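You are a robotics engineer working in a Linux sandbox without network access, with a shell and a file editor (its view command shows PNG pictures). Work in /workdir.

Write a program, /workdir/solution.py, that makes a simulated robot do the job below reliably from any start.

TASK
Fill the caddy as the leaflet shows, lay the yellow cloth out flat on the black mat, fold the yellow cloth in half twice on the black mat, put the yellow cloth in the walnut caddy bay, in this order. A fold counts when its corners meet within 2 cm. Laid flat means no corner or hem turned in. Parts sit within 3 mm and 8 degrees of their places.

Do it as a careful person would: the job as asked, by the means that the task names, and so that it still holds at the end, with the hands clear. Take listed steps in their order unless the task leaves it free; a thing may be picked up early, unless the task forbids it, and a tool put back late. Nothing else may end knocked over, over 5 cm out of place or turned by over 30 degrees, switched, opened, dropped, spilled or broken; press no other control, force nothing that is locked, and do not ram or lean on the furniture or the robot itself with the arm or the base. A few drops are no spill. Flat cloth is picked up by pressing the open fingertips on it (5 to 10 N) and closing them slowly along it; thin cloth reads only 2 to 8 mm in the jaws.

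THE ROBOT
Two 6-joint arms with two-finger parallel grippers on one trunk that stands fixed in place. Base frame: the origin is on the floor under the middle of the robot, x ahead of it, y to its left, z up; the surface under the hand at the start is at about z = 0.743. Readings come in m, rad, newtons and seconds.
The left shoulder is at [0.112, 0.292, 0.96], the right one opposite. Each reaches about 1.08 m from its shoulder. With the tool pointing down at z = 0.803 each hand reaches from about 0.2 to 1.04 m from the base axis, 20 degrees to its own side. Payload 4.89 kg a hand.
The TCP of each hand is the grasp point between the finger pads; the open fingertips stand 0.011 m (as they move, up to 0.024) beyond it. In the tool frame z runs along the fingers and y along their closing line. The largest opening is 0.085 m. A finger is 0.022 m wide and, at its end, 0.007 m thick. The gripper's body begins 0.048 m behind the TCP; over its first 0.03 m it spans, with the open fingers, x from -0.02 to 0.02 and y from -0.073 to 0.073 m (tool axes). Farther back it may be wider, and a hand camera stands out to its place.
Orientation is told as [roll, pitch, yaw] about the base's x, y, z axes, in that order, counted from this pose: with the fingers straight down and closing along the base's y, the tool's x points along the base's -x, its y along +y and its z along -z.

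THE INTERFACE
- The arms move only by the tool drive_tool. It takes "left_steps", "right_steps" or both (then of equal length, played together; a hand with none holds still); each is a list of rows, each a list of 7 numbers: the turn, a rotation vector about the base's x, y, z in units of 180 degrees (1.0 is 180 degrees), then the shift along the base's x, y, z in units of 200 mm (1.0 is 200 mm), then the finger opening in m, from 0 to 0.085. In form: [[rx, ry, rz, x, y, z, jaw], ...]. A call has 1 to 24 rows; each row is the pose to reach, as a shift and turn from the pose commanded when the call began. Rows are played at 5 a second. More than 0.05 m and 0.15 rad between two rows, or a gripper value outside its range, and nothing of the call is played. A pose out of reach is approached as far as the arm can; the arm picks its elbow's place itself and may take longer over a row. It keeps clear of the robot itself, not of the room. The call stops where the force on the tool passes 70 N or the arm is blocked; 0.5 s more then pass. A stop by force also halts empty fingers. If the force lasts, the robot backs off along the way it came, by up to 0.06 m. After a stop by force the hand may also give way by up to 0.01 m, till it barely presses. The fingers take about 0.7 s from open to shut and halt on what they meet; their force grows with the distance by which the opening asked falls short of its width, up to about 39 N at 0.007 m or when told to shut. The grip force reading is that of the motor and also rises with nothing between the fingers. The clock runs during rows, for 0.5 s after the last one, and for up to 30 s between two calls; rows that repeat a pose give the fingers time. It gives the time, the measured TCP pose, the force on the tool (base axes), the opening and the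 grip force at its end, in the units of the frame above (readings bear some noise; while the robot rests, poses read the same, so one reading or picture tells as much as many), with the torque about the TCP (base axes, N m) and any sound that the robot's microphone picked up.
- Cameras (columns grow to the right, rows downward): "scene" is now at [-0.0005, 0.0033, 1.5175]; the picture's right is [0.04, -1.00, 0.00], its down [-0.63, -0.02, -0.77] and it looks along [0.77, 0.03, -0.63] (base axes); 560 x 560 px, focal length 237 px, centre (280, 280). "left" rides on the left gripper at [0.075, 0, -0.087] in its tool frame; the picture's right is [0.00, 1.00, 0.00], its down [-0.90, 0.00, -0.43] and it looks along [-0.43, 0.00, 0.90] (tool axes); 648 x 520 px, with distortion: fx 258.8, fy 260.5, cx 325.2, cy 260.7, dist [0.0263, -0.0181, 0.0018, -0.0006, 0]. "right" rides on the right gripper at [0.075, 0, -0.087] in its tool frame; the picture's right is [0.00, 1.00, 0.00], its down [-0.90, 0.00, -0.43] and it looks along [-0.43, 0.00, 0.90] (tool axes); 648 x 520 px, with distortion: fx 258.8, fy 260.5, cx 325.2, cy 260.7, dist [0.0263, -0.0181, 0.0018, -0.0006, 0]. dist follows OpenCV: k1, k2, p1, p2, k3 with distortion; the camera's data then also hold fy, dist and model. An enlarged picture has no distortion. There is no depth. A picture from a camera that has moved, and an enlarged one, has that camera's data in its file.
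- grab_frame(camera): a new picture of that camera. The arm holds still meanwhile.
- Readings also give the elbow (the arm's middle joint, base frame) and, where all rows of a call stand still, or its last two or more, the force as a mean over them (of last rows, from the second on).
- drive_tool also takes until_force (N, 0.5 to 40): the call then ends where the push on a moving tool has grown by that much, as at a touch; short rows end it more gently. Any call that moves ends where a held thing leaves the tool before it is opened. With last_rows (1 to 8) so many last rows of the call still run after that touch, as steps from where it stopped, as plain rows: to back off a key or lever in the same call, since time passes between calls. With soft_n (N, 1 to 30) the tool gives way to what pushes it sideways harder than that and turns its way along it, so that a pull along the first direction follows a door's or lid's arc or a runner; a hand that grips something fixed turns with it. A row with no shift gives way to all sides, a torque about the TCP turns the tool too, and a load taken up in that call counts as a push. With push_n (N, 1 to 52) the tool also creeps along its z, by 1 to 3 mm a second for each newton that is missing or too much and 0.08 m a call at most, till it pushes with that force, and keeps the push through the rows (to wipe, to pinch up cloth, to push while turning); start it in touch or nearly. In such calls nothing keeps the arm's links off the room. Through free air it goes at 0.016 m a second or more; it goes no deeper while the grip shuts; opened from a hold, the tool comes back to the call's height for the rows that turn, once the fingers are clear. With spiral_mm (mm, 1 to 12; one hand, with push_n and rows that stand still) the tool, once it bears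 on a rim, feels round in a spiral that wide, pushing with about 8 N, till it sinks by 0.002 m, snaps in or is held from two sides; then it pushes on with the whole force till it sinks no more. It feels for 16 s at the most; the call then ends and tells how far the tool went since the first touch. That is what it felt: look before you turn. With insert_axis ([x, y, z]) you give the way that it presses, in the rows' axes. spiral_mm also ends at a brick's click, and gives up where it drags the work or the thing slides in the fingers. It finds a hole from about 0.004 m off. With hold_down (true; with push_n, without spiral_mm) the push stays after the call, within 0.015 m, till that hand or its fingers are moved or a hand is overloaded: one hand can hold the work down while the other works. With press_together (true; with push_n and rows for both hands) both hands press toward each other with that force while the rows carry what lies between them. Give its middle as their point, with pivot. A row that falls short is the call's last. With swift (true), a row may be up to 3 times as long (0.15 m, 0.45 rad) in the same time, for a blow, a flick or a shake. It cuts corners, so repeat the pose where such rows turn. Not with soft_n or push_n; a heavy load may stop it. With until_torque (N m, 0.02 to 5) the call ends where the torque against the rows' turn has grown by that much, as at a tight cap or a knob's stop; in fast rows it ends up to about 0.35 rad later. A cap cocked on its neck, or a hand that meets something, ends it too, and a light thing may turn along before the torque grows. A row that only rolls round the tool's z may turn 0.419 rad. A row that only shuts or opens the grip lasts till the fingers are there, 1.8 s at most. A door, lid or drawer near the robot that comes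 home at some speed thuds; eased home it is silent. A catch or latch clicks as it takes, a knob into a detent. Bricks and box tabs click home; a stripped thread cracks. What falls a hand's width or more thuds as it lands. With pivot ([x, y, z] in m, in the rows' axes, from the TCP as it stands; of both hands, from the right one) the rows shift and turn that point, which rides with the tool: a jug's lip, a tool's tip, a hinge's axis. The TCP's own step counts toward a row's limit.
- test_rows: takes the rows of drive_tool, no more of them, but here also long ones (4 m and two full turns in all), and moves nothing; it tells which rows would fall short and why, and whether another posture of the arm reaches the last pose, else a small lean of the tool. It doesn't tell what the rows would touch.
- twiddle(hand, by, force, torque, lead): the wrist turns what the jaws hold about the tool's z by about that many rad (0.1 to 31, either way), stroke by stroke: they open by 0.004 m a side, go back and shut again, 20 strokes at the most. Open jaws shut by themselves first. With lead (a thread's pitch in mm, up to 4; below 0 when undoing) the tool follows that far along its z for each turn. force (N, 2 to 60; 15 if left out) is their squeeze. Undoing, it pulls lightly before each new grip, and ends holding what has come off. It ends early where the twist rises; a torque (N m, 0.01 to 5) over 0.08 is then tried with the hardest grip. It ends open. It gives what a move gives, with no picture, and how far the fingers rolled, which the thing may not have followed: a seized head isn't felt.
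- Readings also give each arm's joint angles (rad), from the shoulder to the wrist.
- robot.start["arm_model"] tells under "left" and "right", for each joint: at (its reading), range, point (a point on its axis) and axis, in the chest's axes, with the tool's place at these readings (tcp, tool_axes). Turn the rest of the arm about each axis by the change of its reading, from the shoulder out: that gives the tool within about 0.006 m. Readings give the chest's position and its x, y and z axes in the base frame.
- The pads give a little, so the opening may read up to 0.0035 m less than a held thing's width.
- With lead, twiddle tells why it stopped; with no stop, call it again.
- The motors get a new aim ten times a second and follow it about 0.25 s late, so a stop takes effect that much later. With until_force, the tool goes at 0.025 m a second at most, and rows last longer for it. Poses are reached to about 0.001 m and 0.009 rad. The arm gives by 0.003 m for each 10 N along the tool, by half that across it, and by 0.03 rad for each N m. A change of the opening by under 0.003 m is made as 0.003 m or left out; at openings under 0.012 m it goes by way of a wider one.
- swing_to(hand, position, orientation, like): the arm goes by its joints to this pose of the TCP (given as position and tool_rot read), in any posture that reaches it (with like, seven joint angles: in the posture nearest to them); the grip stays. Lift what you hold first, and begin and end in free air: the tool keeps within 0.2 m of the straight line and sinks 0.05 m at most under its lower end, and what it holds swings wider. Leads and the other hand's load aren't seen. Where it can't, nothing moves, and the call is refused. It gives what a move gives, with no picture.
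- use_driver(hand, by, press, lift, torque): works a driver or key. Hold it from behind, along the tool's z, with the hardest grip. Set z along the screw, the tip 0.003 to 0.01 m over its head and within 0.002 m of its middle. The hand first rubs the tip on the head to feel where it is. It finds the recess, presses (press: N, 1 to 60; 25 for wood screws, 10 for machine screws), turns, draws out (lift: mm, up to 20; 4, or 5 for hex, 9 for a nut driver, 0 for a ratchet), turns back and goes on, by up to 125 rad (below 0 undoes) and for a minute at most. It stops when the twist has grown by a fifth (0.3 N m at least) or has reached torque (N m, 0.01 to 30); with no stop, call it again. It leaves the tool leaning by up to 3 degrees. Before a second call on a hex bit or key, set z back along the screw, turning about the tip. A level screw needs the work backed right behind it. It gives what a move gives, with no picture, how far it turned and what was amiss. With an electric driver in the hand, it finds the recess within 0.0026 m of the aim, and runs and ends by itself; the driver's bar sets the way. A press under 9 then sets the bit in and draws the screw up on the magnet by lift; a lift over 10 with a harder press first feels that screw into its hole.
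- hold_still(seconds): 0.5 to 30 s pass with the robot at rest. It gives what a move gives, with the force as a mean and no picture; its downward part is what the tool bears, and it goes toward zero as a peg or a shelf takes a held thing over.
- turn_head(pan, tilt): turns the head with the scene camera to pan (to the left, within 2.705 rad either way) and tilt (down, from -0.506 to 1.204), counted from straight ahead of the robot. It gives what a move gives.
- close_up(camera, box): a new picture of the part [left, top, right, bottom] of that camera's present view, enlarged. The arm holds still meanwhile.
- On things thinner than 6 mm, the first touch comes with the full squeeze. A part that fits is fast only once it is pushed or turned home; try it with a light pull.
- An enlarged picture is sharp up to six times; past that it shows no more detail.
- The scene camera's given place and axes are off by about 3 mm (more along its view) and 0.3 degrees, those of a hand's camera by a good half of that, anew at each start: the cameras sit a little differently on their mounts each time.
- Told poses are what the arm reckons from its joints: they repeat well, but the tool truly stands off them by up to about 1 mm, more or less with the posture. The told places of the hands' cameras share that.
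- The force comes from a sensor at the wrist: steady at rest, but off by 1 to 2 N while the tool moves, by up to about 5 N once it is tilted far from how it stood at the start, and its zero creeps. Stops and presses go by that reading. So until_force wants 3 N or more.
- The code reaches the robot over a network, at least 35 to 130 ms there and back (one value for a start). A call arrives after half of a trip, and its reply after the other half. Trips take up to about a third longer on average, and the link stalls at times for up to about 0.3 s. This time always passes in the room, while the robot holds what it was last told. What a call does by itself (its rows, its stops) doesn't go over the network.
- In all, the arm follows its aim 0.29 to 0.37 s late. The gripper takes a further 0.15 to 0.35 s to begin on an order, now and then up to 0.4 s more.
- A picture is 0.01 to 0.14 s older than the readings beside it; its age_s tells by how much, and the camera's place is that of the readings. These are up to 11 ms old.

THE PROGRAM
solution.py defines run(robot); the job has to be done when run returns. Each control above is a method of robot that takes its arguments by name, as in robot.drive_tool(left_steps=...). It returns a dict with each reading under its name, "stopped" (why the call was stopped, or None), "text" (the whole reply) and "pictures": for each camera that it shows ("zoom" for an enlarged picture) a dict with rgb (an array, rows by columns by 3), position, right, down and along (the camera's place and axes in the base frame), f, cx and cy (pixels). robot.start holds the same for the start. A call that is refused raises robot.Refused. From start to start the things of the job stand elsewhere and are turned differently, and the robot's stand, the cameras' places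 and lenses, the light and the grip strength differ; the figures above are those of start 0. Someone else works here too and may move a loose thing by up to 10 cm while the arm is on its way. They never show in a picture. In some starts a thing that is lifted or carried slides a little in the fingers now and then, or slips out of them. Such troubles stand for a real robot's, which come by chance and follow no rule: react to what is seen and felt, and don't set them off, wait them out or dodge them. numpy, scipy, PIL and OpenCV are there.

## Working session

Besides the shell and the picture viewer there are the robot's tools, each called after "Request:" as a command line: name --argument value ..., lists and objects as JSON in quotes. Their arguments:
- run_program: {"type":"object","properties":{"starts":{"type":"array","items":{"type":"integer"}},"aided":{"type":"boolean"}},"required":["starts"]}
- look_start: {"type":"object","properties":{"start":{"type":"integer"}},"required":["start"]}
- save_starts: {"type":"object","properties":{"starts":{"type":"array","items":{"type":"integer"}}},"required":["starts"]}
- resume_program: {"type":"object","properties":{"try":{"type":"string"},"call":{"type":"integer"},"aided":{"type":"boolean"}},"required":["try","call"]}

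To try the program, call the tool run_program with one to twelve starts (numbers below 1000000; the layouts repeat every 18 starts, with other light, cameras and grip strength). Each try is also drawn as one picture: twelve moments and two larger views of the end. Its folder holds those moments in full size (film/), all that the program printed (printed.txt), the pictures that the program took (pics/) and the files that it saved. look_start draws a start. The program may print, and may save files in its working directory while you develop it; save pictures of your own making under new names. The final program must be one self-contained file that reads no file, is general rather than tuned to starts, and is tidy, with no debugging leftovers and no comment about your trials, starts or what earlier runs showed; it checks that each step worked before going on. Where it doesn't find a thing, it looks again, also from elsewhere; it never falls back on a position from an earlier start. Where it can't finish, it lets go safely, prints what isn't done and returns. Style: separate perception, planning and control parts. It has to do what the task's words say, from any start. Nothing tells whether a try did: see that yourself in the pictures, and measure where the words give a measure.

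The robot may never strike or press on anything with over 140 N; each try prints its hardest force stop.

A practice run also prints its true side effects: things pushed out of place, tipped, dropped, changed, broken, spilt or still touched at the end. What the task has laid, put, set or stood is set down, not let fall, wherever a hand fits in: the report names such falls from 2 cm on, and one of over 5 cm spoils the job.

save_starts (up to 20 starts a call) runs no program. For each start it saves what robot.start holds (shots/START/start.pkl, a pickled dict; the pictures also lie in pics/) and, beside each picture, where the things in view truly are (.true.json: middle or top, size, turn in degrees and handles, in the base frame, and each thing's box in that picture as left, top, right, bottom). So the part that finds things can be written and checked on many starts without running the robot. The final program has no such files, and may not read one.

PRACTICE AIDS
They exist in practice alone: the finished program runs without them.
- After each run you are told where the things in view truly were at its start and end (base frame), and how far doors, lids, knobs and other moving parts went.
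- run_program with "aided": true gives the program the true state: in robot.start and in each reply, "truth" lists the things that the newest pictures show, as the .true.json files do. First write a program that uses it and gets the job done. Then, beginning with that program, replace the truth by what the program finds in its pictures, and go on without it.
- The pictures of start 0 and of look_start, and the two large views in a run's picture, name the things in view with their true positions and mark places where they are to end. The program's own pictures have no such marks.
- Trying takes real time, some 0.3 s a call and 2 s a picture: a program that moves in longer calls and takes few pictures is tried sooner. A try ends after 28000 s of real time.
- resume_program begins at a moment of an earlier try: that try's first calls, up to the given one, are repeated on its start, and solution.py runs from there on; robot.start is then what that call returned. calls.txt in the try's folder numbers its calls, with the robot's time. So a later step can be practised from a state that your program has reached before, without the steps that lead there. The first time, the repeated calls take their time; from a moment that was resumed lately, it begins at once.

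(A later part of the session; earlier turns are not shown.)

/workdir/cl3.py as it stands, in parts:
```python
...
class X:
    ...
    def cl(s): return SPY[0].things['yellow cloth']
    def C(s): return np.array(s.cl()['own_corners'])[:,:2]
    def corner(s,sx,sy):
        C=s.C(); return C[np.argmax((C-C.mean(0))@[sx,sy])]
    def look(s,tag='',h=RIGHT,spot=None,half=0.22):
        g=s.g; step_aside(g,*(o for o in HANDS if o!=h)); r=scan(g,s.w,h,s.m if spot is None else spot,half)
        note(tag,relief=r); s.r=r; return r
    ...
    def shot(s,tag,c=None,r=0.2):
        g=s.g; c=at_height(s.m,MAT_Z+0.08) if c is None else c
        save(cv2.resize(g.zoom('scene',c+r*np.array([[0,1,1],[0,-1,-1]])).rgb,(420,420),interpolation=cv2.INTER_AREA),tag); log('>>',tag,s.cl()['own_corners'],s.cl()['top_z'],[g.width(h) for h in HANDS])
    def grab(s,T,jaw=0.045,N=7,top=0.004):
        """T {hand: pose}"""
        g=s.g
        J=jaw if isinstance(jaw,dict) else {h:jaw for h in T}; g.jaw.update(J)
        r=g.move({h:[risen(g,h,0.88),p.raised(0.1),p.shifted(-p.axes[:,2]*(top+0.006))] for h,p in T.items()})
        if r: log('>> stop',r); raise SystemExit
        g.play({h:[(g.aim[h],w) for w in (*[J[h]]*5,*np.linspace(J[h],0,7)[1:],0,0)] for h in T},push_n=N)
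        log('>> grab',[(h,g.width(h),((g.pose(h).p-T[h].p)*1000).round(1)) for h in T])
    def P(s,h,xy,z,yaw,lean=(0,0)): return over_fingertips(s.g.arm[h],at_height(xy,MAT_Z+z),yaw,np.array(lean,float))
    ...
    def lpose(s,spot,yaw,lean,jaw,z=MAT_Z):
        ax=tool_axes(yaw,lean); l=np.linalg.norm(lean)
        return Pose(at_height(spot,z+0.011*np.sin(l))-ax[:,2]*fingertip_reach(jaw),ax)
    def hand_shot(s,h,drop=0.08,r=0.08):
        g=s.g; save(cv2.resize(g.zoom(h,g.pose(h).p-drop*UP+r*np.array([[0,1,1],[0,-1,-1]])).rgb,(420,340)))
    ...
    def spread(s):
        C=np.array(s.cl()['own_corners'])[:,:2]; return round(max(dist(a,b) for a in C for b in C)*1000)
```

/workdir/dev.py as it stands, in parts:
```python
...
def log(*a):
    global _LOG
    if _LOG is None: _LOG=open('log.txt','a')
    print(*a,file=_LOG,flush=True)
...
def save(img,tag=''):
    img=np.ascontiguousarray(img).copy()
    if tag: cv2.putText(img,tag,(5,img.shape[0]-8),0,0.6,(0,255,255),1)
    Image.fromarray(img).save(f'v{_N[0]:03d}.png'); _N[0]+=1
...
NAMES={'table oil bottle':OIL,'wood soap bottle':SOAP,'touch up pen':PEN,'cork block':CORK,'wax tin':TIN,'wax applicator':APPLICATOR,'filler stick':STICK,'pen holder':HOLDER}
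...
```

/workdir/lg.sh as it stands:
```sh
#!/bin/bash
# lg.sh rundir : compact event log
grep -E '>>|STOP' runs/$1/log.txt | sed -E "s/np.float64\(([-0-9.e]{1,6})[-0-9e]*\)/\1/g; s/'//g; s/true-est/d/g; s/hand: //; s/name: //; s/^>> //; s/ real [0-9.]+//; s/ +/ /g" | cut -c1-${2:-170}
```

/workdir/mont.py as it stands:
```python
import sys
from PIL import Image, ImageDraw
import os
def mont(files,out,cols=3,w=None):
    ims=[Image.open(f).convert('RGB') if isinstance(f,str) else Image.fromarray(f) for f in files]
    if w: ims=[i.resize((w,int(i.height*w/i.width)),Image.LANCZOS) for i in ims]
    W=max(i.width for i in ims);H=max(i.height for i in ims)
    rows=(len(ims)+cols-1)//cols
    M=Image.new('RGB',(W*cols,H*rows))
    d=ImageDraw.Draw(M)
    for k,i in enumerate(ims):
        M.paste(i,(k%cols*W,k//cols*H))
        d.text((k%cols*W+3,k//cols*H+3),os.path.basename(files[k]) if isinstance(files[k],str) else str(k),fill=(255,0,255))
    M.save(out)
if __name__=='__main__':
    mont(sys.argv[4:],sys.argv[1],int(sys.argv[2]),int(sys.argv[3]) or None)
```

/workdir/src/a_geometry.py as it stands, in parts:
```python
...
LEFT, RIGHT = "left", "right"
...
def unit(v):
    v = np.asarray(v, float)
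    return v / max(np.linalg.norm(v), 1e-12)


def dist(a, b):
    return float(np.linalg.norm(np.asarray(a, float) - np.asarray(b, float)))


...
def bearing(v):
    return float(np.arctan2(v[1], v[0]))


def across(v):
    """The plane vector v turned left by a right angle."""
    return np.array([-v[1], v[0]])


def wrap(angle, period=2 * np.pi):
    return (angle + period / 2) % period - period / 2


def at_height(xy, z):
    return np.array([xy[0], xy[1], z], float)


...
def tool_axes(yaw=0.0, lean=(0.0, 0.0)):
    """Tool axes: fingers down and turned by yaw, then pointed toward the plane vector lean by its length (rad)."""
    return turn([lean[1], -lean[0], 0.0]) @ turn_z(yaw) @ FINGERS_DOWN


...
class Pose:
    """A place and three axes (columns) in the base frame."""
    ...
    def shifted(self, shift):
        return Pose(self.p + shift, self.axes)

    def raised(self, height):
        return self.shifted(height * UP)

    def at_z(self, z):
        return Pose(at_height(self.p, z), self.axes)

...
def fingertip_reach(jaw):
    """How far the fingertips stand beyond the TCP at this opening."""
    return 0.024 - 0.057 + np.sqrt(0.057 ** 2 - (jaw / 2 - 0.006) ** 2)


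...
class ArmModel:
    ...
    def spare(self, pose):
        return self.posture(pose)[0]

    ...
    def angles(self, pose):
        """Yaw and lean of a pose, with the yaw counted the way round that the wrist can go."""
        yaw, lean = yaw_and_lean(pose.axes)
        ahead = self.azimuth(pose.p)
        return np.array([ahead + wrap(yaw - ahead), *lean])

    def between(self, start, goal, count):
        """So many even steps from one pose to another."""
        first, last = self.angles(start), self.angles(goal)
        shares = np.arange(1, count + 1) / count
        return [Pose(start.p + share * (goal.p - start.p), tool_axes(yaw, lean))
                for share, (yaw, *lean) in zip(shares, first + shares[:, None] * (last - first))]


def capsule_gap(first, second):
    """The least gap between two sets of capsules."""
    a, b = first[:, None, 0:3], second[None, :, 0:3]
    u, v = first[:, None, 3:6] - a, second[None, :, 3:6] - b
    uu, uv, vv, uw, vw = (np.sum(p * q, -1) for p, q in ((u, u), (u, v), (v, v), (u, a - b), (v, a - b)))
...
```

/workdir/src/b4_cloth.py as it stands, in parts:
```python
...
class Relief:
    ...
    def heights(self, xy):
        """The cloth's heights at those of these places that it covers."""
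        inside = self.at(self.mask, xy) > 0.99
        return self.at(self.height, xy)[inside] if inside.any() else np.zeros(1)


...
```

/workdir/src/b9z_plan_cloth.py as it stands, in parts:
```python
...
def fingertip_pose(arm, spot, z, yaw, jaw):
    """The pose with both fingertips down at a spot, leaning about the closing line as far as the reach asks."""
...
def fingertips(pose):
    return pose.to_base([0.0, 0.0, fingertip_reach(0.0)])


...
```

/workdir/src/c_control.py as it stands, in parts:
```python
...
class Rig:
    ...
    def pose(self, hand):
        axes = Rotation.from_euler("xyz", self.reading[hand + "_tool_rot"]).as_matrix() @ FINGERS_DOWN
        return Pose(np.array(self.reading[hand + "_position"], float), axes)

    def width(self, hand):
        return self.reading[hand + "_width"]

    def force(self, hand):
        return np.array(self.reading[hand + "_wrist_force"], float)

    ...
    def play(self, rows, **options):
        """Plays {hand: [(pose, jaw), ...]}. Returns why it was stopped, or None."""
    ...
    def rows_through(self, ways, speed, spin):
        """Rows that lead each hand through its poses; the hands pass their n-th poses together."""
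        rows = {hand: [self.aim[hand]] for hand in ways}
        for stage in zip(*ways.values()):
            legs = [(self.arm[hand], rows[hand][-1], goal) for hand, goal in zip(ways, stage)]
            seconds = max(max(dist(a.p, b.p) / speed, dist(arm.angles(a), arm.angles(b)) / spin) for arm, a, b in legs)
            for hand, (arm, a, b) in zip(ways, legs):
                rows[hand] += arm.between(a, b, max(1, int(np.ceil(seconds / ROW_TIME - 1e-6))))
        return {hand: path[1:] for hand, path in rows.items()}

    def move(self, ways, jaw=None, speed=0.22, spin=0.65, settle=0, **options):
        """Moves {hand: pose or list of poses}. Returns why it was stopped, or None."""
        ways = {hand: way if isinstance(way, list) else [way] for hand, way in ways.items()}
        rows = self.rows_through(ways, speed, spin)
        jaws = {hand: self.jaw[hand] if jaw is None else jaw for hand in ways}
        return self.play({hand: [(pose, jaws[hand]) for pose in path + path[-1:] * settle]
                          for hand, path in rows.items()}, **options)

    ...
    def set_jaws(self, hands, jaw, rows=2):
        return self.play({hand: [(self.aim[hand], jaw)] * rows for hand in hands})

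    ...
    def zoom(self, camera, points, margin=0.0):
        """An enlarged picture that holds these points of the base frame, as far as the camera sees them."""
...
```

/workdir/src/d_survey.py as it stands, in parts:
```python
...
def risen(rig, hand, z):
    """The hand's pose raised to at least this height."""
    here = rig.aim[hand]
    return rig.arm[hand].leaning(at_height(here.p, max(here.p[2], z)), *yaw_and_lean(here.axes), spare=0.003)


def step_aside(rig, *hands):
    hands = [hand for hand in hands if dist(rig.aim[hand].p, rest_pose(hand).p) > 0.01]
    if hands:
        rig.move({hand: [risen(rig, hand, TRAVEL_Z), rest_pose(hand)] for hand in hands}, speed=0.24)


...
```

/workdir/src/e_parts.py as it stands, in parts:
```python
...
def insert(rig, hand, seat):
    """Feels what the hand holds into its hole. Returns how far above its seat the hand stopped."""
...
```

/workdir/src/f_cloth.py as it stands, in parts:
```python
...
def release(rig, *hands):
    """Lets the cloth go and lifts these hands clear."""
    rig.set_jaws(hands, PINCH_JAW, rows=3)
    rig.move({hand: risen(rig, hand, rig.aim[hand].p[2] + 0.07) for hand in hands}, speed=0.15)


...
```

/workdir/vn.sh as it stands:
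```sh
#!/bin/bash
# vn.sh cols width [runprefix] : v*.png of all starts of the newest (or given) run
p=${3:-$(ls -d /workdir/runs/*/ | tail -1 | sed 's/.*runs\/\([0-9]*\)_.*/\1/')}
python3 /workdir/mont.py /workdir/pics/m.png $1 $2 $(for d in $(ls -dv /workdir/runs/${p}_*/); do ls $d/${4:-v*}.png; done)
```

Request:
resume_program --try "028_start3" --call 234 --aided true

```text
start 3: the program ran to its end; ended at 523 s after 33 calls; force stops 0; side effects: none; picture: runs/032_start3/film.png
truly, at the start (base frame, m): table oil bottle middle [0.788, 0.533, 0.784], turned 150.0 degrees; wood soap bottle middle [0.946, 0.446, 0.78], turned -131.0 degrees; touch up pen middle [0.834, 0.404, 0.792], turned -99.0 degrees; cork block middle [0.743, 0.326, 0.763], turned -26.0 degrees; wax tin middle [0.936, 0.218, 0.758], turned 126.0 degrees; wax applicator middle [0.638, 0.325, 0.765], turned 30.0 degrees; filler stick middle [0.923, 0.308, 0.766], turned 73.0 degrees; filler stick middle [0.839, 0.513, 0.766], turned 115.0 degrees; filler stick middle [0.658, 0.227, 0.766], turned 8.0 degrees; yellow cloth middle [0.555, 0.378, 0.766], its own corners [[0.503, 0.376, 0.741], [0.542, 0.266, 0.741], [0.495, 0.334, 0.753], [0.604, 0.476, 0.741]], 20% lying open; black mat top [0.662, 0.015, 0.743], turned -90.0 degrees; walnut caddy bay top [0.601, -0.305, 0.746], turned -90.0 degrees; pen holder middle [0.769, 0.415, 0.752], turned -99.0 degrees; walnut caddy middle [0.657, -0.305, 0.757], turned -90.0 degrees; leaflet middle [0.978, -0.08, 0.873], turned -87.0 degrees
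truly, at the end (base frame, m): table oil bottle middle [0.788, 0.533, 0.784], turned 150.0 degrees; wood soap bottle middle [0.946, 0.446, 0.78], turned -131.0 degrees; touch up pen middle [0.834, 0.404, 0.792], turned -99.0 degrees; cork block middle [0.743, 0.326, 0.763], turned -26.0 degrees; wax tin middle [0.936, 0.218, 0.758], turned 126.0 degrees; wax applicator middle [0.638, 0.325, 0.765], turned 30.0 degrees; filler stick middle [0.923, 0.308, 0.766], turned 73.0 degrees; filler stick middle [0.839, 0.513, 0.766], turned 115.0 degrees; filler stick middle [0.658, 0.227, 0.766], turned 8.0 degrees; yellow cloth middle [0.6, 0.007, 0.747], its own corners [[0.657, -0.081, 0.744], [0.674, -0.057, 0.744], [0.671, -0.052, 0.744], [0.663, -0.063, 0.747]], 27% lying open; black mat top [0.662, 0.015, 0.743], turned -90.0 degrees; leaflet middle [0.978, -0.08, 0.873], turned -87.0 degrees; pen holder middle [0.769, 0.415, 0.752], turned -99.0 degrees
```

```bash
cd /workdir; ./lg.sh 032_start3 230; ./vn.sh 4 380 032
```

```text
start [[0.684, 0.164, 0.744], [0.683, -0.13, 0.747], [0.683, -0.132, 0.748], [0.684, 0.166, 0.744]] 0.75 [0.02, 0.0853]
dragged [[0.684, 0.164, 0.744], [0.682, -0.129, 0.749], [0.675, -0.13, 0.746], [0.678, 0.164, 0.745]] 0.755 [0.0, 0.0]
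far 0.004399999999999914 0.0034999999999999094
grab [(left, 0.0015, array([-2.5, 0.7, 3.5])), (right, 0.0076, array([0.6, 2.5, 4.9]))]
hang2 [[0.706, 0.036, 0.805], [0.683, 0.001, 0.783], [0.676, 0.003, 0.785], [0.687, 0.035, 0.797]] 0.932 [0.0015, 0.0024]
swing None
swung [[0.788, -0.081, 0.803], [0.75, -0.058, 0.785], [0.753, -0.049, 0.786], [0.786, -0.06, 0.796]] 0.933 [0.0015, 0.0024]
lay None
down [[0.657, -0.081, 0.744], [0.674, -0.057, 0.744], [0.671, -0.052, 0.744], [0.663, -0.063, 0.746]] 0.773 [0.0015, 0.0024]
0 fold2 0.26 [] {} [[0.657, -0.081, 0.744], [0.674, -0.057, 0.744], [0.671, -0.052, 0.744], [0.663, -0.063, 0.747]]
spread 32 0.12312269856755766
```

View /workdir/pics/m.png

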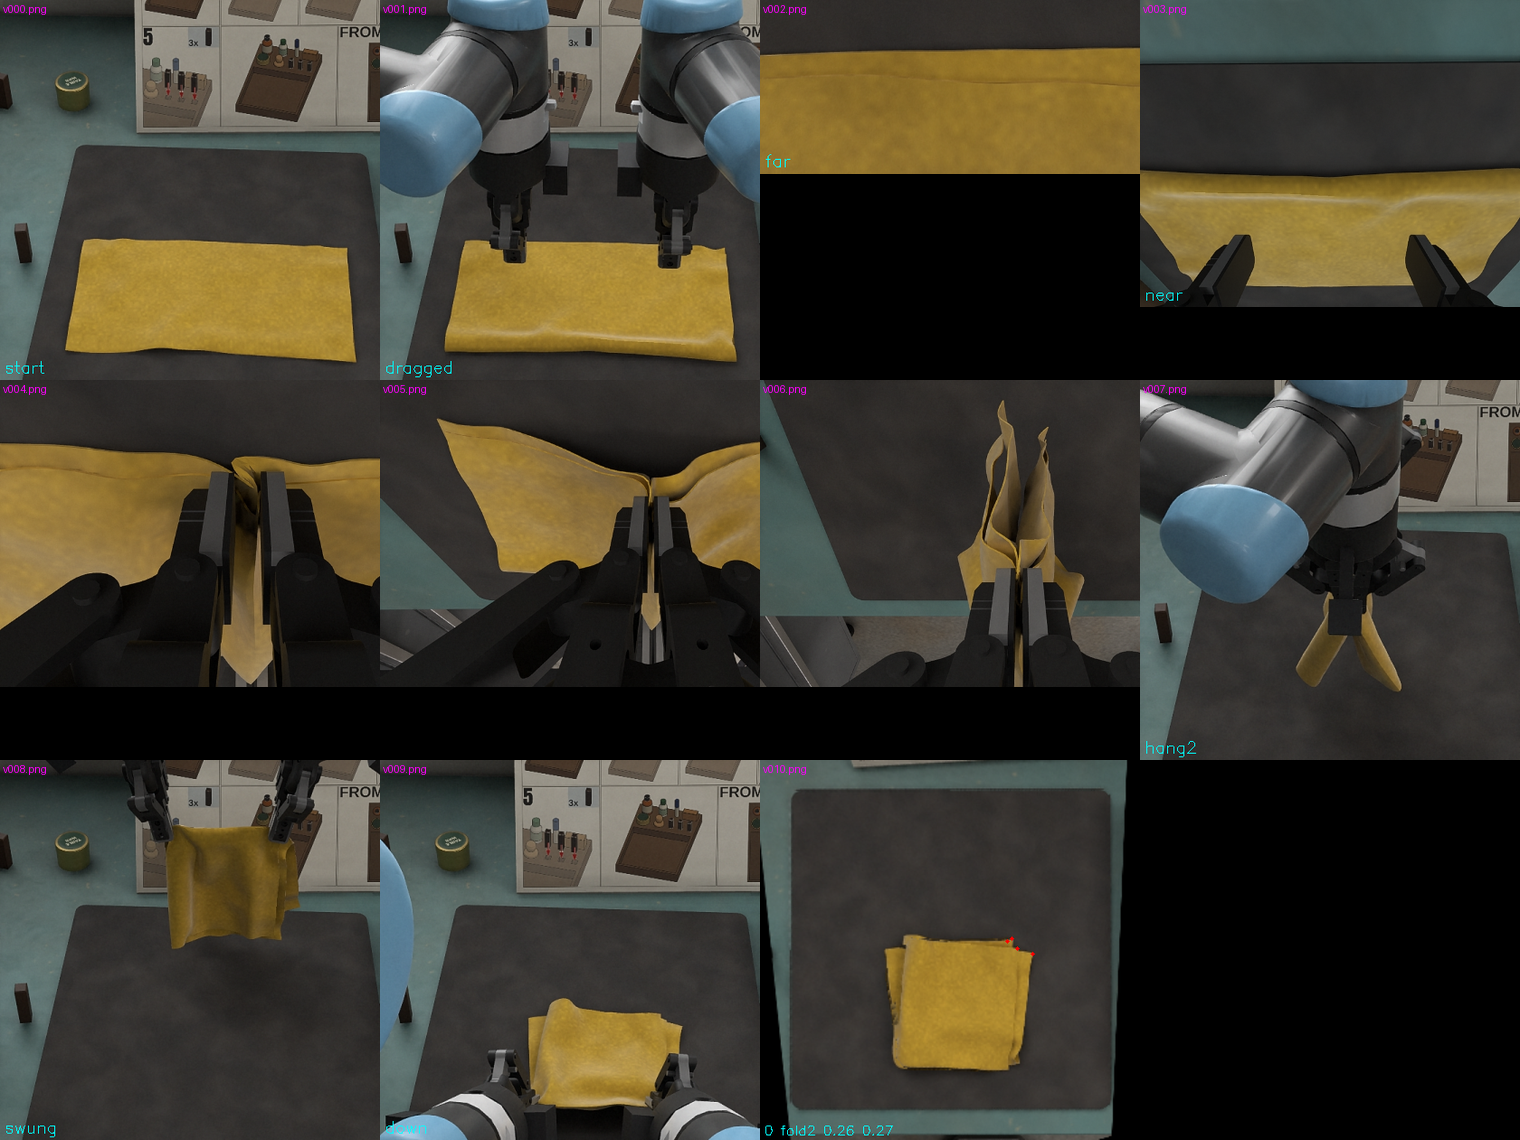

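```bash
cd /workdir; cat > solution.py <<'EOF'
import sys,os
sys.path.insert(0,'/workdir')
from cl3 import *
def run(robot):
    x=X(robot); g=x.g; m=x.m
    x.shot('start'); C=x.C()
    mid=(C[0]+C[1])/2; e=unit(C[0]-C[1]); n=-across(e); yaw=bearing(n); jaw=0.052
    step_aside(g,LEFT)
    for s,N,lb in ((-0.0885,14,0.0),(0.0885,28,0.0)):
        x.grab({RIGHT:x.lpose(mid+e*s-n*0.011,yaw+np.pi,-n*lb,jaw)},jaw,N=N,top=0.008)
        x.hand_shot(RIGHT,0.02,0.05)
        g.move({RIGHT:g.aim[RIGHT].raised(0.03)},speed=0.06,settle=1); x.hand_shot(RIGHT,0.04,0.08); log('>>',x.cl()['own_corners'],g.width(RIGHT))
        g.move({RIGHT:g.aim[RIGHT].raised(-0.028)},speed=0.06); release(g,RIGHT)
EOF
```

```text
(no output)
```

Request:
resume_program --try "028_start3" --call 234 --aided true

```text
start 3: the program ran to its end; ended at 500 s after 21 calls; force stops 0; side effects: none; picture: runs/033_start3/film.png
truly, at the start (base frame, m): table oil bottle middle [0.788, 0.533, 0.784], turned 150.0 degrees; wood soap bottle middle [0.946, 0.446, 0.78], turned -131.0 degrees; touch up pen middle [0.834, 0.404, 0.792], turned -99.0 degrees; cork block middle [0.743, 0.326, 0.763], turned -26.0 degrees; wax tin middle [0.936, 0.218, 0.758], turned 126.0 degrees; wax applicator middle [0.638, 0.325, 0.765], turned 30.0 degrees; filler stick middle [0.923, 0.308, 0.766], turned 73.0 degrees; filler stick middle [0.839, 0.513, 0.766], turned 115.0 degrees; filler stick middle [0.658, 0.227, 0.766], turned 8.0 degrees; yellow cloth middle [0.555, 0.378, 0.766], its own corners [[0.503, 0.376, 0.741], [0.542, 0.266, 0.741], [0.495, 0.334, 0.753], [0.604, 0.476, 0.741]], 20% lying open; black mat top [0.662, 0.015, 0.743], turned -90.0 degrees; walnut caddy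 bay top [0.601, -0.305, 0.746], turned -90.0 degrees; pen holder middle [0.769, 0.415, 0.752], turned -99.0 degrees; walnut caddy middle [0.657, -0.305, 0.757], turned -90.0 degrees; leaflet middle [0.978, -0.08, 0.873], turned -87.0 degrees
truly, at the end (base frame, m): table oil bottle middle [0.788, 0.533, 0.784], turned 150.0 degrees; wood soap bottle middle [0.946, 0.446, 0.78], turned -131.0 degrees; touch up pen middle [0.834, 0.404, 0.792], turned -99.0 degrees; cork block middle [0.743, 0.326, 0.763], turned -26.0 degrees; wax tin middle [0.936, 0.218, 0.758], turned 126.0 degrees; wax applicator middle [0.638, 0.325, 0.765], turned 30.0 degrees; filler stick middle [0.923, 0.308, 0.766], turned 73.0 degrees; filler stick middle [0.839, 0.513, 0.766], turned 115.0 degrees; filler stick middle [0.658, 0.227, 0.766], turned 8.0 degrees; yellow cloth middle [0.625, 0.016, 0.746], its own corners [[0.684, 0.163, 0.744], [0.682, -0.13, 0.748], [0.698, -0.124, 0.744], [0.707, 0.131, 0.744]], 50% lying open; black mat top [0.662, 0.015, 0.743], turned -90.0 degrees; pen holder middle [0.769, 0.415, 0.752], turned -99.0 degrees; leaflet middle [0.978, -0.08, 0.873], turned -87.0 degrees; walnut caddy middle [0.657, -0.305, 0.757], turned -90.0 degrees
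```

```bash
cd /workdir; ./lg.sh 033_start3 230; ./vn.sh 4 350 033 'v00[1-9]'
```

```text
start [[0.684, 0.164, 0.744], [0.683, -0.13, 0.747], [0.683, -0.132, 0.748], [0.684, 0.166, 0.744]] 0.75 [0.02, 0.0853]
grab [(right, 0.002, array([ 1.7, -0. , 5.5]))]
[[0.684, 0.163, 0.744], [0.682, -0.129, 0.75], [0.685, -0.105, 0.746], [0.703, 0.141, 0.744]] 0.0015
grab [(right, 0.002, array([2.2, 2.6, 5.3]))]
[[0.684, 0.163, 0.744], [0.682, -0.13, 0.748], [0.698, -0.124, 0.744], [0.704, 0.111, 0.749]] 0.002
```

View /workdir/pics/m.png

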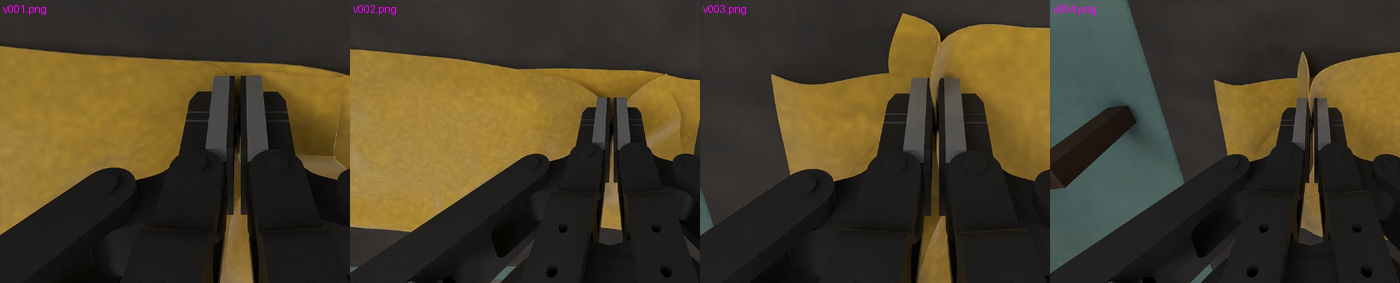

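```bash
cd /workdir; cat >> cl3.py <<'EOF'
    def scoop(s,xy,d,L,jaw,z=0.001,flip=False):
        """pose with fingers pointing along d by lean L, lower finger's lowest edge at xy"""
        d=unit(d); ax=tool_axes(bearing(d)+(-np.pi/2 if not flip else np.pi/2),d*L)
        sg=-np.sign(ax[2,1]); loc=np.array([0,sg*(jaw/2+0.007),fingertip_reach(jaw)])
        return Pose(at_height(xy,MAT_Z+z)-ax@loc,ax)
    def zs(s,h,c,r=0.1,tag=''):
        g=s.g; save(cv2.resize(g.zoom(h,np.asarray(c)+r*np.array([[1,1,0],[-1,-1,0],[1,-1,0],[-1,1,0]])).rgb,(420,340)),tag)
EOF
cat > solution.py <<'EOF'
import sys,os
sys.path.insert(0,'/workdir')
from cl3 import *
def run(robot):
    x=X(robot); g=x.g; m=x.m
    x.shot('start'); C=x.C()
    e=unit(C[0]-C[1]); n=-across(e); yaw=bearing(n); c=C[0]; f=c-n*0.144; mid=(C[0]+C[1])/2
    jaw=0.04; a=f+n*0.012-e*0.027
    step_aside(g,LEFT)
    x.grab({RIGHT:x.lpose(a,yaw,n*0.2,jaw)},jaw,top=0.008)
    g.move({RIGHT:x.P(RIGHT,a+n*0.012+e*0.008,0.06,yaw,n*0.45)},speed=0.06,settle=1)
    cc=at_height(c-n*0.08-e*0.02,MAT_Z+0.03)
    x.shot('lifted',cc,0.12)
    L=0.9; jb=0.03
    S=lambda xy,z=0.001:x.scoop(xy,-e,L,jb,z)
    log('>> spare',g.arm[LEFT].spare(S(f+n*0.06)),g.gap({LEFT:(S(f+n*0.06-e*0.04),jb)}))
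    log('>>',g.move({LEFT:[risen(g,LEFT,0.9),S(f+n*0.06+e*0.06,0.06),S(f+n*0.06+e*0.03,0.003)]},jaw=jb,settle=1)); x.zs(LEFT,cc,0.07,'ready')
    log('>>',g.move({LEFT:S(f+n*0.06-e*0.035,0.002)},speed=0.06,settle=1)); x.zs(LEFT,cc,0.07,'in'); x.shot('in',cc,0.12)
    log('>>',g.move({LEFT:S(c-n*0.017-e*0.028,0.002)},speed=0.05,settle=1)); x.zs(LEFT,cc,0.07,'traced'); x.shot('traced',cc,0.12)
    g.play({LEFT:[(x.scoop(c-n*0.017-e*0.028,-e,L,j,0.003),j) for j in (0.02,0.01,0,0,0)]}); x.shot('shut',cc,0.12)
EOF
```

```text
(no output)
```

Request:
resume_program --try "028_start3" --call 234 --aided true

```text
start 3: the program crashed; ended at 489 s after 11 calls; force stops 0; side effects: ck cloth is still touched; picture: runs/034_start3/film.png
truly, at the start (base frame, m): table oil bottle middle [0.788, 0.533, 0.784], turned 150.0 degrees; wood soap bottle middle [0.946, 0.446, 0.78], turned -131.0 degrees; touch up pen middle [0.834, 0.404, 0.792], turned -99.0 degrees; cork block middle [0.743, 0.326, 0.763], turned -26.0 degrees; wax tin middle [0.936, 0.218, 0.758], turned 126.0 degrees; wax applicator middle [0.638, 0.325, 0.765], turned 30.0 degrees; filler stick middle [0.923, 0.308, 0.766], turned 73.0 degrees; filler stick middle [0.839, 0.513, 0.766], turned 115.0 degrees; filler stick middle [0.658, 0.227, 0.766], turned 8.0 degrees; yellow cloth middle [0.555, 0.378, 0.766], its own corners [[0.503, 0.376, 0.741], [0.542, 0.266, 0.741], [0.495, 0.334, 0.753], [0.604, 0.476, 0.741]], 20% lying open; black mat top [0.662, 0.015, 0.743], turned -90.0 degrees; walnut caddy bay top [0.601, -0.305, 0.746], turned -90.0 degrees; pen holder middle [0.769, 0.415, 0.752], turned -99.0 degrees; walnut caddy middle [0.657, -0.305, 0.757], turned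 -90.0 degrees; leaflet middle [0.978, -0.08, 0.873], turned -87.0 degrees
truly, at the end (base frame, m): table oil bottle middle [0.788, 0.533, 0.784], turned 150.0 degrees; wood soap bottle middle [0.946, 0.446, 0.78], turned -131.0 degrees; touch up pen middle [0.834, 0.404, 0.792], turned -99.0 degrees; cork block middle [0.743, 0.326, 0.763], turned -26.0 degrees; wax tin middle [0.936, 0.218, 0.758], turned 126.0 degrees; wax applicator middle [0.638, 0.325, 0.765], turned 30.0 degrees; filler stick middle [0.923, 0.308, 0.766], turned 73.0 degrees; filler stick middle [0.839, 0.513, 0.766], turned 115.0 degrees; filler stick middle [0.658, 0.227, 0.766], turned 8.0 degrees; yellow cloth middle [0.61, 0.038, 0.756], its own corners [[0.68, 0.17, 0.744], [0.667, -0.116, 0.75], [0.668, -0.105, 0.747], [0.643, 0.185, 0.744]], 46% lying open; black mat top [0.662, 0.015, 0.743], turned -90.0 degrees; pen holder middle [0.769, 0.415, 0.752], turned -99.0 degrees
Traceback (most recent call last):
  File "solution.py", line 17, in run
    log('>>',g.move({LEFT:[risen(g,LEFT,0.9),S(f+n*0.06+e*0.06,0.06),S(f+n*0.06+e*0.03,0.003)]},jaw=jb,settle=1)); x.zs(LEFT,cc,0.07,'ready')
             ~~~~~~^^^^^^^^^^^^^^^^^^^^^^^^^^^^^^^^^^^^^^^^^^^^^^^^^^^^^^^^^^^^^^^^^^^^^^^^^^^^^^^^^^^^^^^^^^^^^
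  File "/workdir/src/c_control.py", line 88, in move
    return self.play({hand: [(pose, jaws[hand]) for pose in path + path[-1:] * settle]
           ~~~~~~~~~^^^^^^^^^^^^^^^^^^^^^^^^^^^^^^^^^^^^^^^^^^^^^^^^^^^^^^^^^^^^^^^^^^
  File "/workdir/src/c_control.py", line 47, in play
    self.reading = self.robot.drive_tool(**steps, **options)
                   ~~~~~~~~~~~~~~~~~~~~~^^^^^^^^^^^^^^^^^^^^
  File "/workdir/dev.py", line 29, in f
    t=time.time(); r=getattr(s.r,name)(**kw); s.n+=1; s.note(r)
                     ~~~~~~~~~~~~~~~~~^^^^^^
Refused: row 1 steps farther than a row can; nothing moved
```

```bash
cd /workdir; ./lg.sh 034_start3 230; ./vn.sh 4 380 034 'v00[1-9]'
```

```text
start [[0.684, 0.164, 0.744], [0.683, -0.13, 0.747], [0.683, -0.132, 0.748], [0.684, 0.166, 0.744]] 0.75 [0.02, 0.0853]
grab [(right, 0.0041, array([1.2, 0.2, 3.3]))]
lifted [[0.68, 0.17, 0.744], [0.667, -0.116, 0.75], [0.668, -0.105, 0.747], [0.643, 0.185, 0.744]] 0.816 [0.02, 0.0015]
spare 0.26912106821595483 0.011749158920435111
```

View /workdir/pics/m.png

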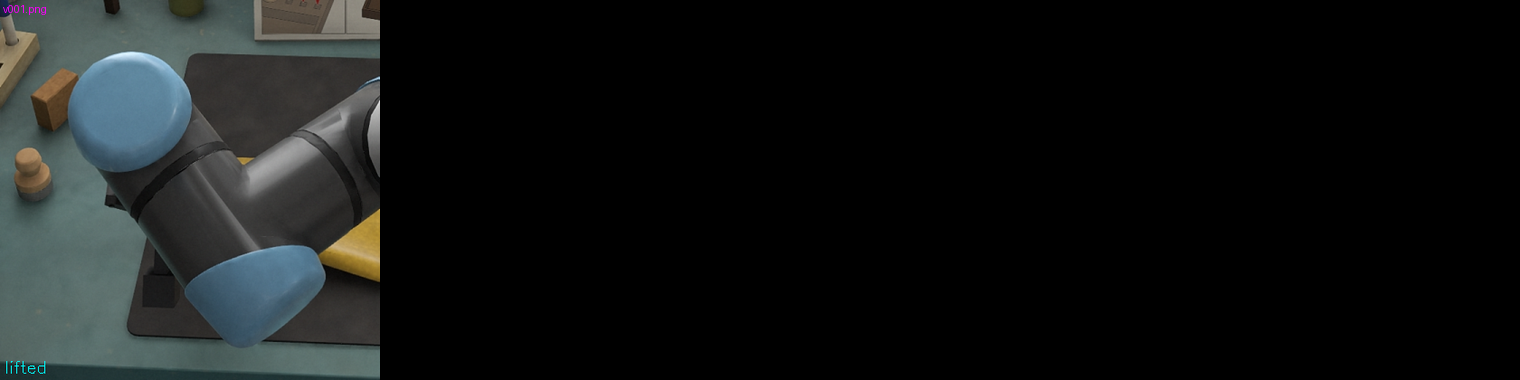

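```bash
cd /workdir; python3 - <<'EOF'
p='src/c_control.py'; s=open(p).read()
s=s.replace("""            seconds = max(max(dist(a.p, b.p) / speed, dist(arm.angles(a), arm.angles(b)) / spin) for arm, a, b in legs)
""","""            seconds = max(max(dist(a.p, b.p) / speed, arm.turning(a, b) / spin) for arm, a, b in legs)
""")
open(p,'w').write(s)
p='src/a_geometry.py'; s=open(p).read()
s=s.replace("""                for share, (yaw, *lean) in zip(shares, first + shares[:, None] * (last - first))]
""","""                for share, (yaw, *lean) in zip(shares, first + shares[:, None] * (last - first))]

    def turning(self, start, goal):
        \"\"\"The angle that the way between two poses would turn through at its fastest rate.\"\"\"
        frames = [pose.axes for pose in [start, *self.between(start, goal, 6)]]
        return 6 * max(np.linalg.norm(cv2.Rodrigues(b @ a.T)[0]) for a, b in zip(frames, frames[1:]))
""")
open(p,'w').write(s)
EOF
cat > solution.py <<'EOF'
import sys,os
sys.path.insert(0,'/workdir')
from cl3 import *
def run(robot):
    x=X(robot); g=x.g; m=x.m
    r=x.look('before'); o=r.outline; c=r.middle
    near=o[(abs(o[:,1]-c[1])<0.015)&(o[:,0]<c[0])].mean(0); log('>>',c,near,r.heights(near+np.outer(np.arange(0.002,0.04,0.004),[1,0])))
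    n=np.array([1.0,0]); L=0.7; j=0.04
    S=lambda t,jj=j,z=0.0003:x.scoop(near+n*t,n,L,jj,z,flip=True)
    q=x.P(LEFT,c+(0.0,0.02),0.008,-np.pi/2,(0,-0.5))
    log('>>',g.move({LEFT:[risen(g,LEFT,0.9),q.raised(0.1),q.raised(0.008)],RIGHT:[risen(g,RIGHT,0.9),S(-0.03).raised(0.08),S(-0.02)]},jaw=j)); g.set_jaws([LEFT],0,4)
    g.move({LEFT:q.raised(-0.012)},until_force=4,speed=0.03)
    cc=at_height(near,MAT_Z+0.01); x.zs(RIGHT,cc,0.05,'ready')
    for t in (0.003,0.012,0.024):
        log('>>',g.move({RIGHT:S(t)},speed=0.04,settle=1),g.force(RIGHT)); x.zs(RIGHT,cc,0.05,str(t))
    g.play({RIGHT:[(S(0.024,jj,0.002),jj) for jj in (0.03,0.02,0.01,0,0,0)]}); x.zs(RIGHT,cc,0.05,'shut'); log('>>',g.width(RIGHT))
    step_aside(g,LEFT)
    a=fingertips(g.aim[RIGHT])
    g.move({RIGHT:[x.P(RIGHT,a[:2]+n*dx,z,np.pi/2,n*l) for dx,z,l in ((0.02,0.05,0.5),(0.07,0.12,0.2),(0.1,0.19,0))]},speed=0.1,settle=2); x.shot('hang'); x.hand_shot(RIGHT)
    x1=0.11
    g.move({RIGHT:[x.P(RIGHT,m+(x1+dx,0),z,np.pi/2,n*l) for dx,z,l in [(0,0.175,0),(-0.035,0.14,0.1),(-0.12,0.08,0.4),(-0.195,0.03,0.7),(-0.22,0.014,0.8)]]},speed=0.1,settle=1)
    g.set_jaws([RIGHT],0.025,3)
    g.move({RIGHT:[g.aim[RIGHT].shifted(np.array([-0.04,0,0.008])),g.aim[RIGHT].shifted(np.array([-0.06,0,0.08]))]},speed=0.1)
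    x.look('after'); log('>> spread',x.spread())
EOF
```

```text
(no output)
```

Request:
resume_program --try "030_start3" --call 264 --aided true

```text
start 3: the program ran to its end; ended at 557 s after 27 calls; force stops 0; side effects: none; picture: runs/035_start3/film.png
truly, at the start (base frame, m): table oil bottle middle [0.788, 0.533, 0.784], turned 150.0 degrees; wood soap bottle middle [0.946, 0.446, 0.78], turned -131.0 degrees; touch up pen middle [0.834, 0.404, 0.792], turned -99.0 degrees; cork block middle [0.743, 0.326, 0.763], turned -26.0 degrees; wax tin middle [0.936, 0.218, 0.758], turned 126.0 degrees; wax applicator middle [0.638, 0.325, 0.765], turned 30.0 degrees; filler stick middle [0.923, 0.308, 0.766], turned 73.0 degrees; filler stick middle [0.839, 0.513, 0.766], turned 115.0 degrees; filler stick middle [0.658, 0.227, 0.766], turned 8.0 degrees; yellow cloth middle [0.555, 0.378, 0.766], its own corners [[0.503, 0.376, 0.741], [0.542, 0.266, 0.741], [0.495, 0.334, 0.753], [0.604, 0.476, 0.741]], 20% lying open; black mat top [0.662, 0.015, 0.743], turned -90.0 degrees; walnut caddy bay top [0.601, -0.305, 0.746], turned -90.0 degrees; pen holder middle [0.769, 0.415, 0.752], turned -99.0 degrees; walnut caddy middle [0.657, -0.305, 0.757], turned -90.0 degrees; leaflet middle [0.978, -0.08, 0.873], turned -87.0 degrees
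truly, at the end (base frame, m): table oil bottle middle [0.788, 0.533, 0.784], turned 150.0 degrees; wood soap bottle middle [0.946, 0.446, 0.78], turned -131.0 degrees; touch up pen middle [0.834, 0.404, 0.792], turned -99.0 degrees; cork block middle [0.743, 0.326, 0.763], turned -26.0 degrees; wax tin middle [0.936, 0.218, 0.758], turned 126.0 degrees; wax applicator middle [0.638, 0.325, 0.765], turned 30.0 degrees; filler stick middle [0.923, 0.308, 0.766], turned 73.0 degrees; filler stick middle [0.839, 0.513, 0.766], turned 115.0 degrees; filler stick middle [0.658, 0.227, 0.766], turned 8.0 degrees; yellow cloth middle [0.597, 0.003, 0.748], its own corners [[0.65, -0.082, 0.744], [0.664, -0.065, 0.744], [0.656, -0.069, 0.744], [0.644, -0.08, 0.746]], 25% lying open; black mat top [0.662, 0.015, 0.743], turned -90.0 degrees; leaflet middle [0.978, -0.08, 0.873], turned -87.0 degrees; pen holder middle [0.769, 0.415, 0.752], turned -99.0 degrees
```

```bash
cd /workdir; ./lg.sh 035_start3 230; ./vn.sh 5 320 035
```

```text
0 before 0.25 [] {} [[0.65, -0.082, 0.744], [0.664, -0.065, 0.744], [0.656, -0.069, 0.744], [0.644, -0.08, 0.747]]
[0.5977 0.0063] [0.5258 0.0063] [0.0183 0.0205 0.0206 0.0206 0.0197 0.0187 0.017 0.0169 0.0159 0.015 ]
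None
#7 drive_tool t=535.9 {until_force: 4} | left n=4 [0.5979, 0.0378, 0.7716] [0.0, -0.503, -1.571] w=0.0 g=29.4 F=[-0.5, 1.0, 1.5] STOP stopped in row 4 (left hand): the force on the tool changed by as much as was asked; the c EXTRA
None [-1.1 0.5 0.5]
None [-1.4 0.7 0.1]
the arms would meet [-1.4 0.7 0.1]
0.04
hang [[0.65, -0.082, 0.744], [0.664, -0.065, 0.744], [0.656, -0.069, 0.744], [0.644, -0.08, 0.746]] 0.775 [0.0, 0.04]
1 after 0.24 [] {} [[0.65, -0.082, 0.744], [0.664, -0.065, 0.744], [0.656, -0.069, 0.744], [0.644, -0.08, 0.746]]
spread 25
```

View /workdir/pics/m.png

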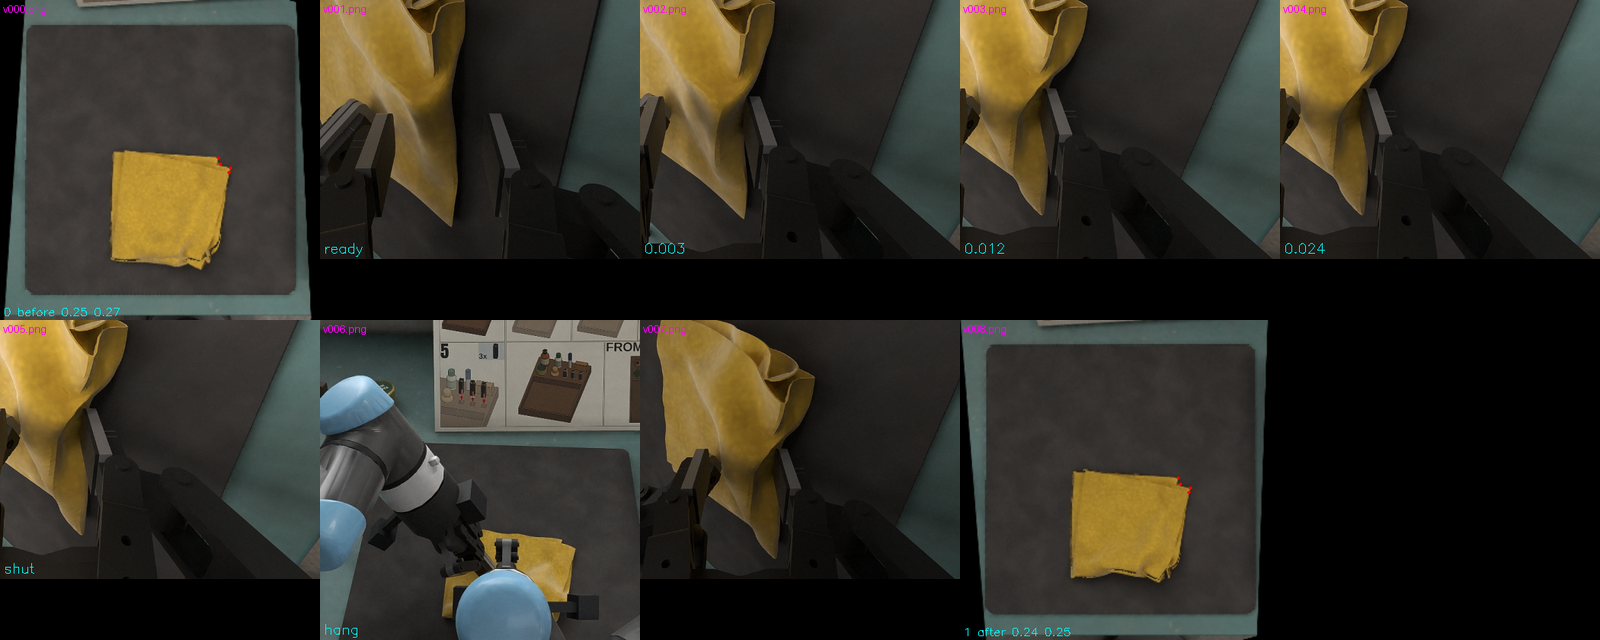

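```bash
cd /workdir; python3 - <<'EOF'
s=open('solution.py').read()
s=s.replace("LEFT:[risen(g,LEFT,0.9),q.raised(0.1),q.raised(0.008)],","").replace("; g.set_jaws([LEFT],0,4)","").replace("    g.move({LEFT:q.raised(-0.012)},until_force=4,speed=0.03)\n","").replace("(0.003,0.012,0.024)","(0.024,)").replace("; x.zs(RIGHT,cc,0.05,'ready')","")
open('solution.py','w').write(s)
EOF
```

```text
(no output)
```

Request:
resume_program --try "030_start3" --call 264 --aided true

```text
start 3: the program ran to its end; ended at 553 s after 23 calls; force stops 0; side effects: none; picture: runs/036_start3/film.png
truly, at the start (base frame, m): table oil bottle middle [0.788, 0.533, 0.784], turned 150.0 degrees; wood soap bottle middle [0.946, 0.446, 0.78], turned -131.0 degrees; touch up pen middle [0.834, 0.404, 0.792], turned -99.0 degrees; cork block middle [0.743, 0.326, 0.763], turned -26.0 degrees; wax tin middle [0.936, 0.218, 0.758], turned 126.0 degrees; wax applicator middle [0.638, 0.325, 0.765], turned 30.0 degrees; filler stick middle [0.923, 0.308, 0.766], turned 73.0 degrees; filler stick middle [0.839, 0.513, 0.766], turned 115.0 degrees; filler stick middle [0.658, 0.227, 0.766], turned 8.0 degrees; yellow cloth middle [0.555, 0.378, 0.766], its own corners [[0.503, 0.376, 0.741], [0.542, 0.266, 0.741], [0.495, 0.334, 0.753], [0.604, 0.476, 0.741]], 20% lying open; black mat top [0.662, 0.015, 0.743], turned -90.0 degrees; walnut caddy bay top [0.601, -0.305, 0.746], turned -90.0 degrees; pen holder middle [0.769, 0.415, 0.752], turned -99.0 degrees; walnut caddy middle [0.657, -0.305, 0.757], turned -90.0 degrees; leaflet middle [0.978, -0.08, 0.873], turned -87.0 degrees
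truly, at the end (base frame, m): table oil bottle middle [0.788, 0.533, 0.784], turned 150.0 degrees; wood soap bottle middle [0.946, 0.446, 0.78], turned -131.0 degrees; touch up pen middle [0.834, 0.404, 0.792], turned -99.0 degrees; cork block middle [0.743, 0.326, 0.763], turned -26.0 degrees; wax tin middle [0.936, 0.218, 0.758], turned 126.0 degrees; wax applicator middle [0.638, 0.325, 0.765], turned 30.0 degrees; filler stick middle [0.923, 0.308, 0.766], turned 73.0 degrees; filler stick middle [0.839, 0.513, 0.766], turned 115.0 degrees; filler stick middle [0.658, 0.227, 0.766], turned 8.0 degrees; yellow cloth middle [0.604, 0.014, 0.749], its own corners [[0.666, -0.054, 0.762], [0.68, -0.05, 0.744], [0.679, -0.037, 0.744], [0.627, -0.067, 0.744]], 27% lying open; black mat top [0.662, 0.015, 0.743], turned -90.0 degrees; leaflet middle [0.978, -0.08, 0.873], turned -87.0 degrees; pen holder middle [0.769, 0.415, 0.752], turned -99.0 degrees
```

```bash
cd /workdir; ./lg.sh 036_start3 230; ./vn.sh 5 320 036 'v00[1-9]'
```

```text
0 before 0.25 [] {} [[0.65, -0.082, 0.744], [0.664, -0.065, 0.744], [0.656, -0.069, 0.744], [0.644, -0.08, 0.747]]
[0.5979 0.0061] [0.5258 0.0064] [0.0187 0.0206 0.0221 0.0209 0.0205 0.0188 0.0173 0.017 0.0167 0.0159]
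None
None [-1.4 0.8 1.2]
0.0024
hang [[0.681, -0.064, 0.822], [0.628, -0.057, 0.8], [0.626, -0.062, 0.807], [0.669, -0.066, 0.852]] 0.963 [0.022, 0.0024]
1 after 0.25 [] {} [[0.666, -0.054, 0.762], [0.68, -0.05, 0.744], [0.679, -0.037, 0.744], [0.627, -0.067, 0.744]]
spread 60
```

View /workdir/pics/m.png

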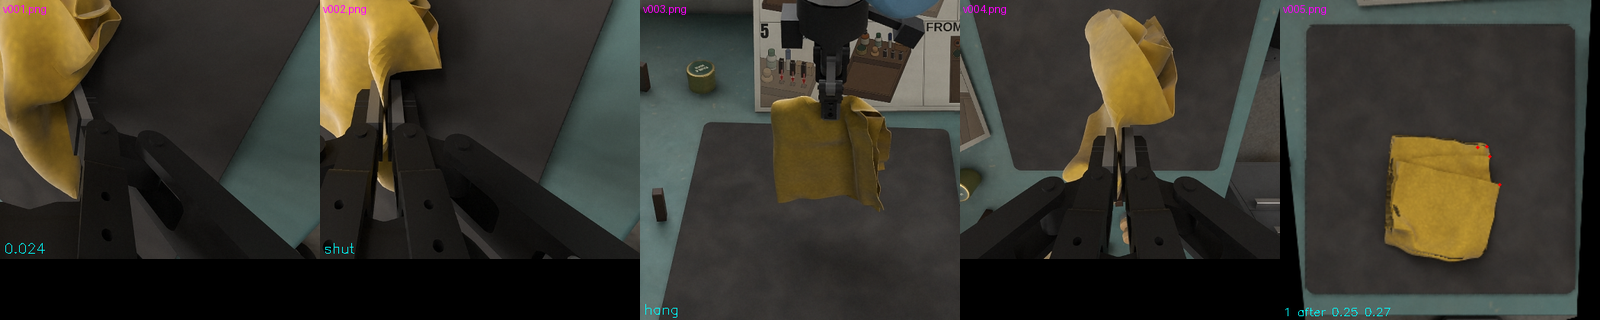

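```bash
cd /workdir; cat >> cl3.py <<'EOF'
    def clear(s):
        g=s.g; T=SPY[0].truth; step_aside(g,RIGHT); k=0
        g.look('scene'); T=SPY[0].truth
        for t in T:
            if t['name'] in NAMES and t['name']!='pen holder' and t['centre'][1]<s.m[1]+0.33 and t['centre'][0]<s.m[0]+0.12:
                p=np.array(t['centre'])+(0,0,0.012); yaw=np.radians(t['yaw']); yaw=wrap(yaw,np.pi)
                if t['name']=='cork block': yaw=wrap(yaw+np.pi/2*(t['size'][0]<t['size'][1]),np.pi)
                a=Pose(p,tool_axes(yaw)); b=Pose(np.array([s.m[0]-0.17+0.07*k,0.57,p[2]+0.001]),tool_axes(0)); k+=1
                g.move({LEFT:[risen(g,LEFT,0.9),a.at_z(0.9),a]},jaw=0.055); g.set_jaws([LEFT],0,4)
                g.move({LEFT:[a.at_z(0.9),b.at_z(0.9),b]}); g.set_jaws([LEFT],0.055,4); g.move({LEFT:b.at_z(0.9)})
        step_aside(g,LEFT)
    def fold1a(s,xf=-0.125,dy=0.0,jaw=0.052,inset=0.014):
        x=s; g=s.g; m=s.m
        S={h:(x.corner(1,OUTWARD[h])+x.corner(-1,OUTWARD[h]))/2+(0,-OUTWARD[h]*inset) for h in HANDS}
        Y={h:-OUTWARD[h]*np.pi/2+bearing(S[LEFT]-S[RIGHT])-np.pi/2 for h in HANDS}; span=dist(*S.values())
        x.grab({h:fingertip_pose(g.arm[h],S[h],MAT_Z,Y[h],jaw) for h in HANDS},jaw)
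        def go(pts,**k): return g.move({h:[x.P(h,(m[0]+dx,m[1]+dy+OUTWARD[h]*span/2),z,-OUTWARD[h]*np.pi/2,(l,0)) for dx,z,l in pts] for h in HANDS},**k)
        g.move({h:[x.P(h,S[h],z,Y[h]) for z in (0.06,0.17)] for h in HANDS},speed=0.1,settle=2)
        go([(xf+0.245,0.17,0)],speed=0.1,settle=2)
        go([(xf+0.21,0.14,0.1),(xf+0.125,0.08,0.4),(xf+0.05,0.028,0.7),(xf+0.02,0.016,0.8)],speed=0.1,settle=1)
        x.shot('laid')
EOF
cat > solution.py <<'EOF'
import sys,os
sys.path.insert(0,'/workdir')
from cl3 import *
def run(robot):
    x=X(robot); g=x.g; m=x.m
    x.clear(); x.shot('flat'); x.fold1a(-0.15,0.025)
    log('>>',[fingertips(g.aim[h]) for h in HANDS],m)
EOF
```

```text
(no output)
```

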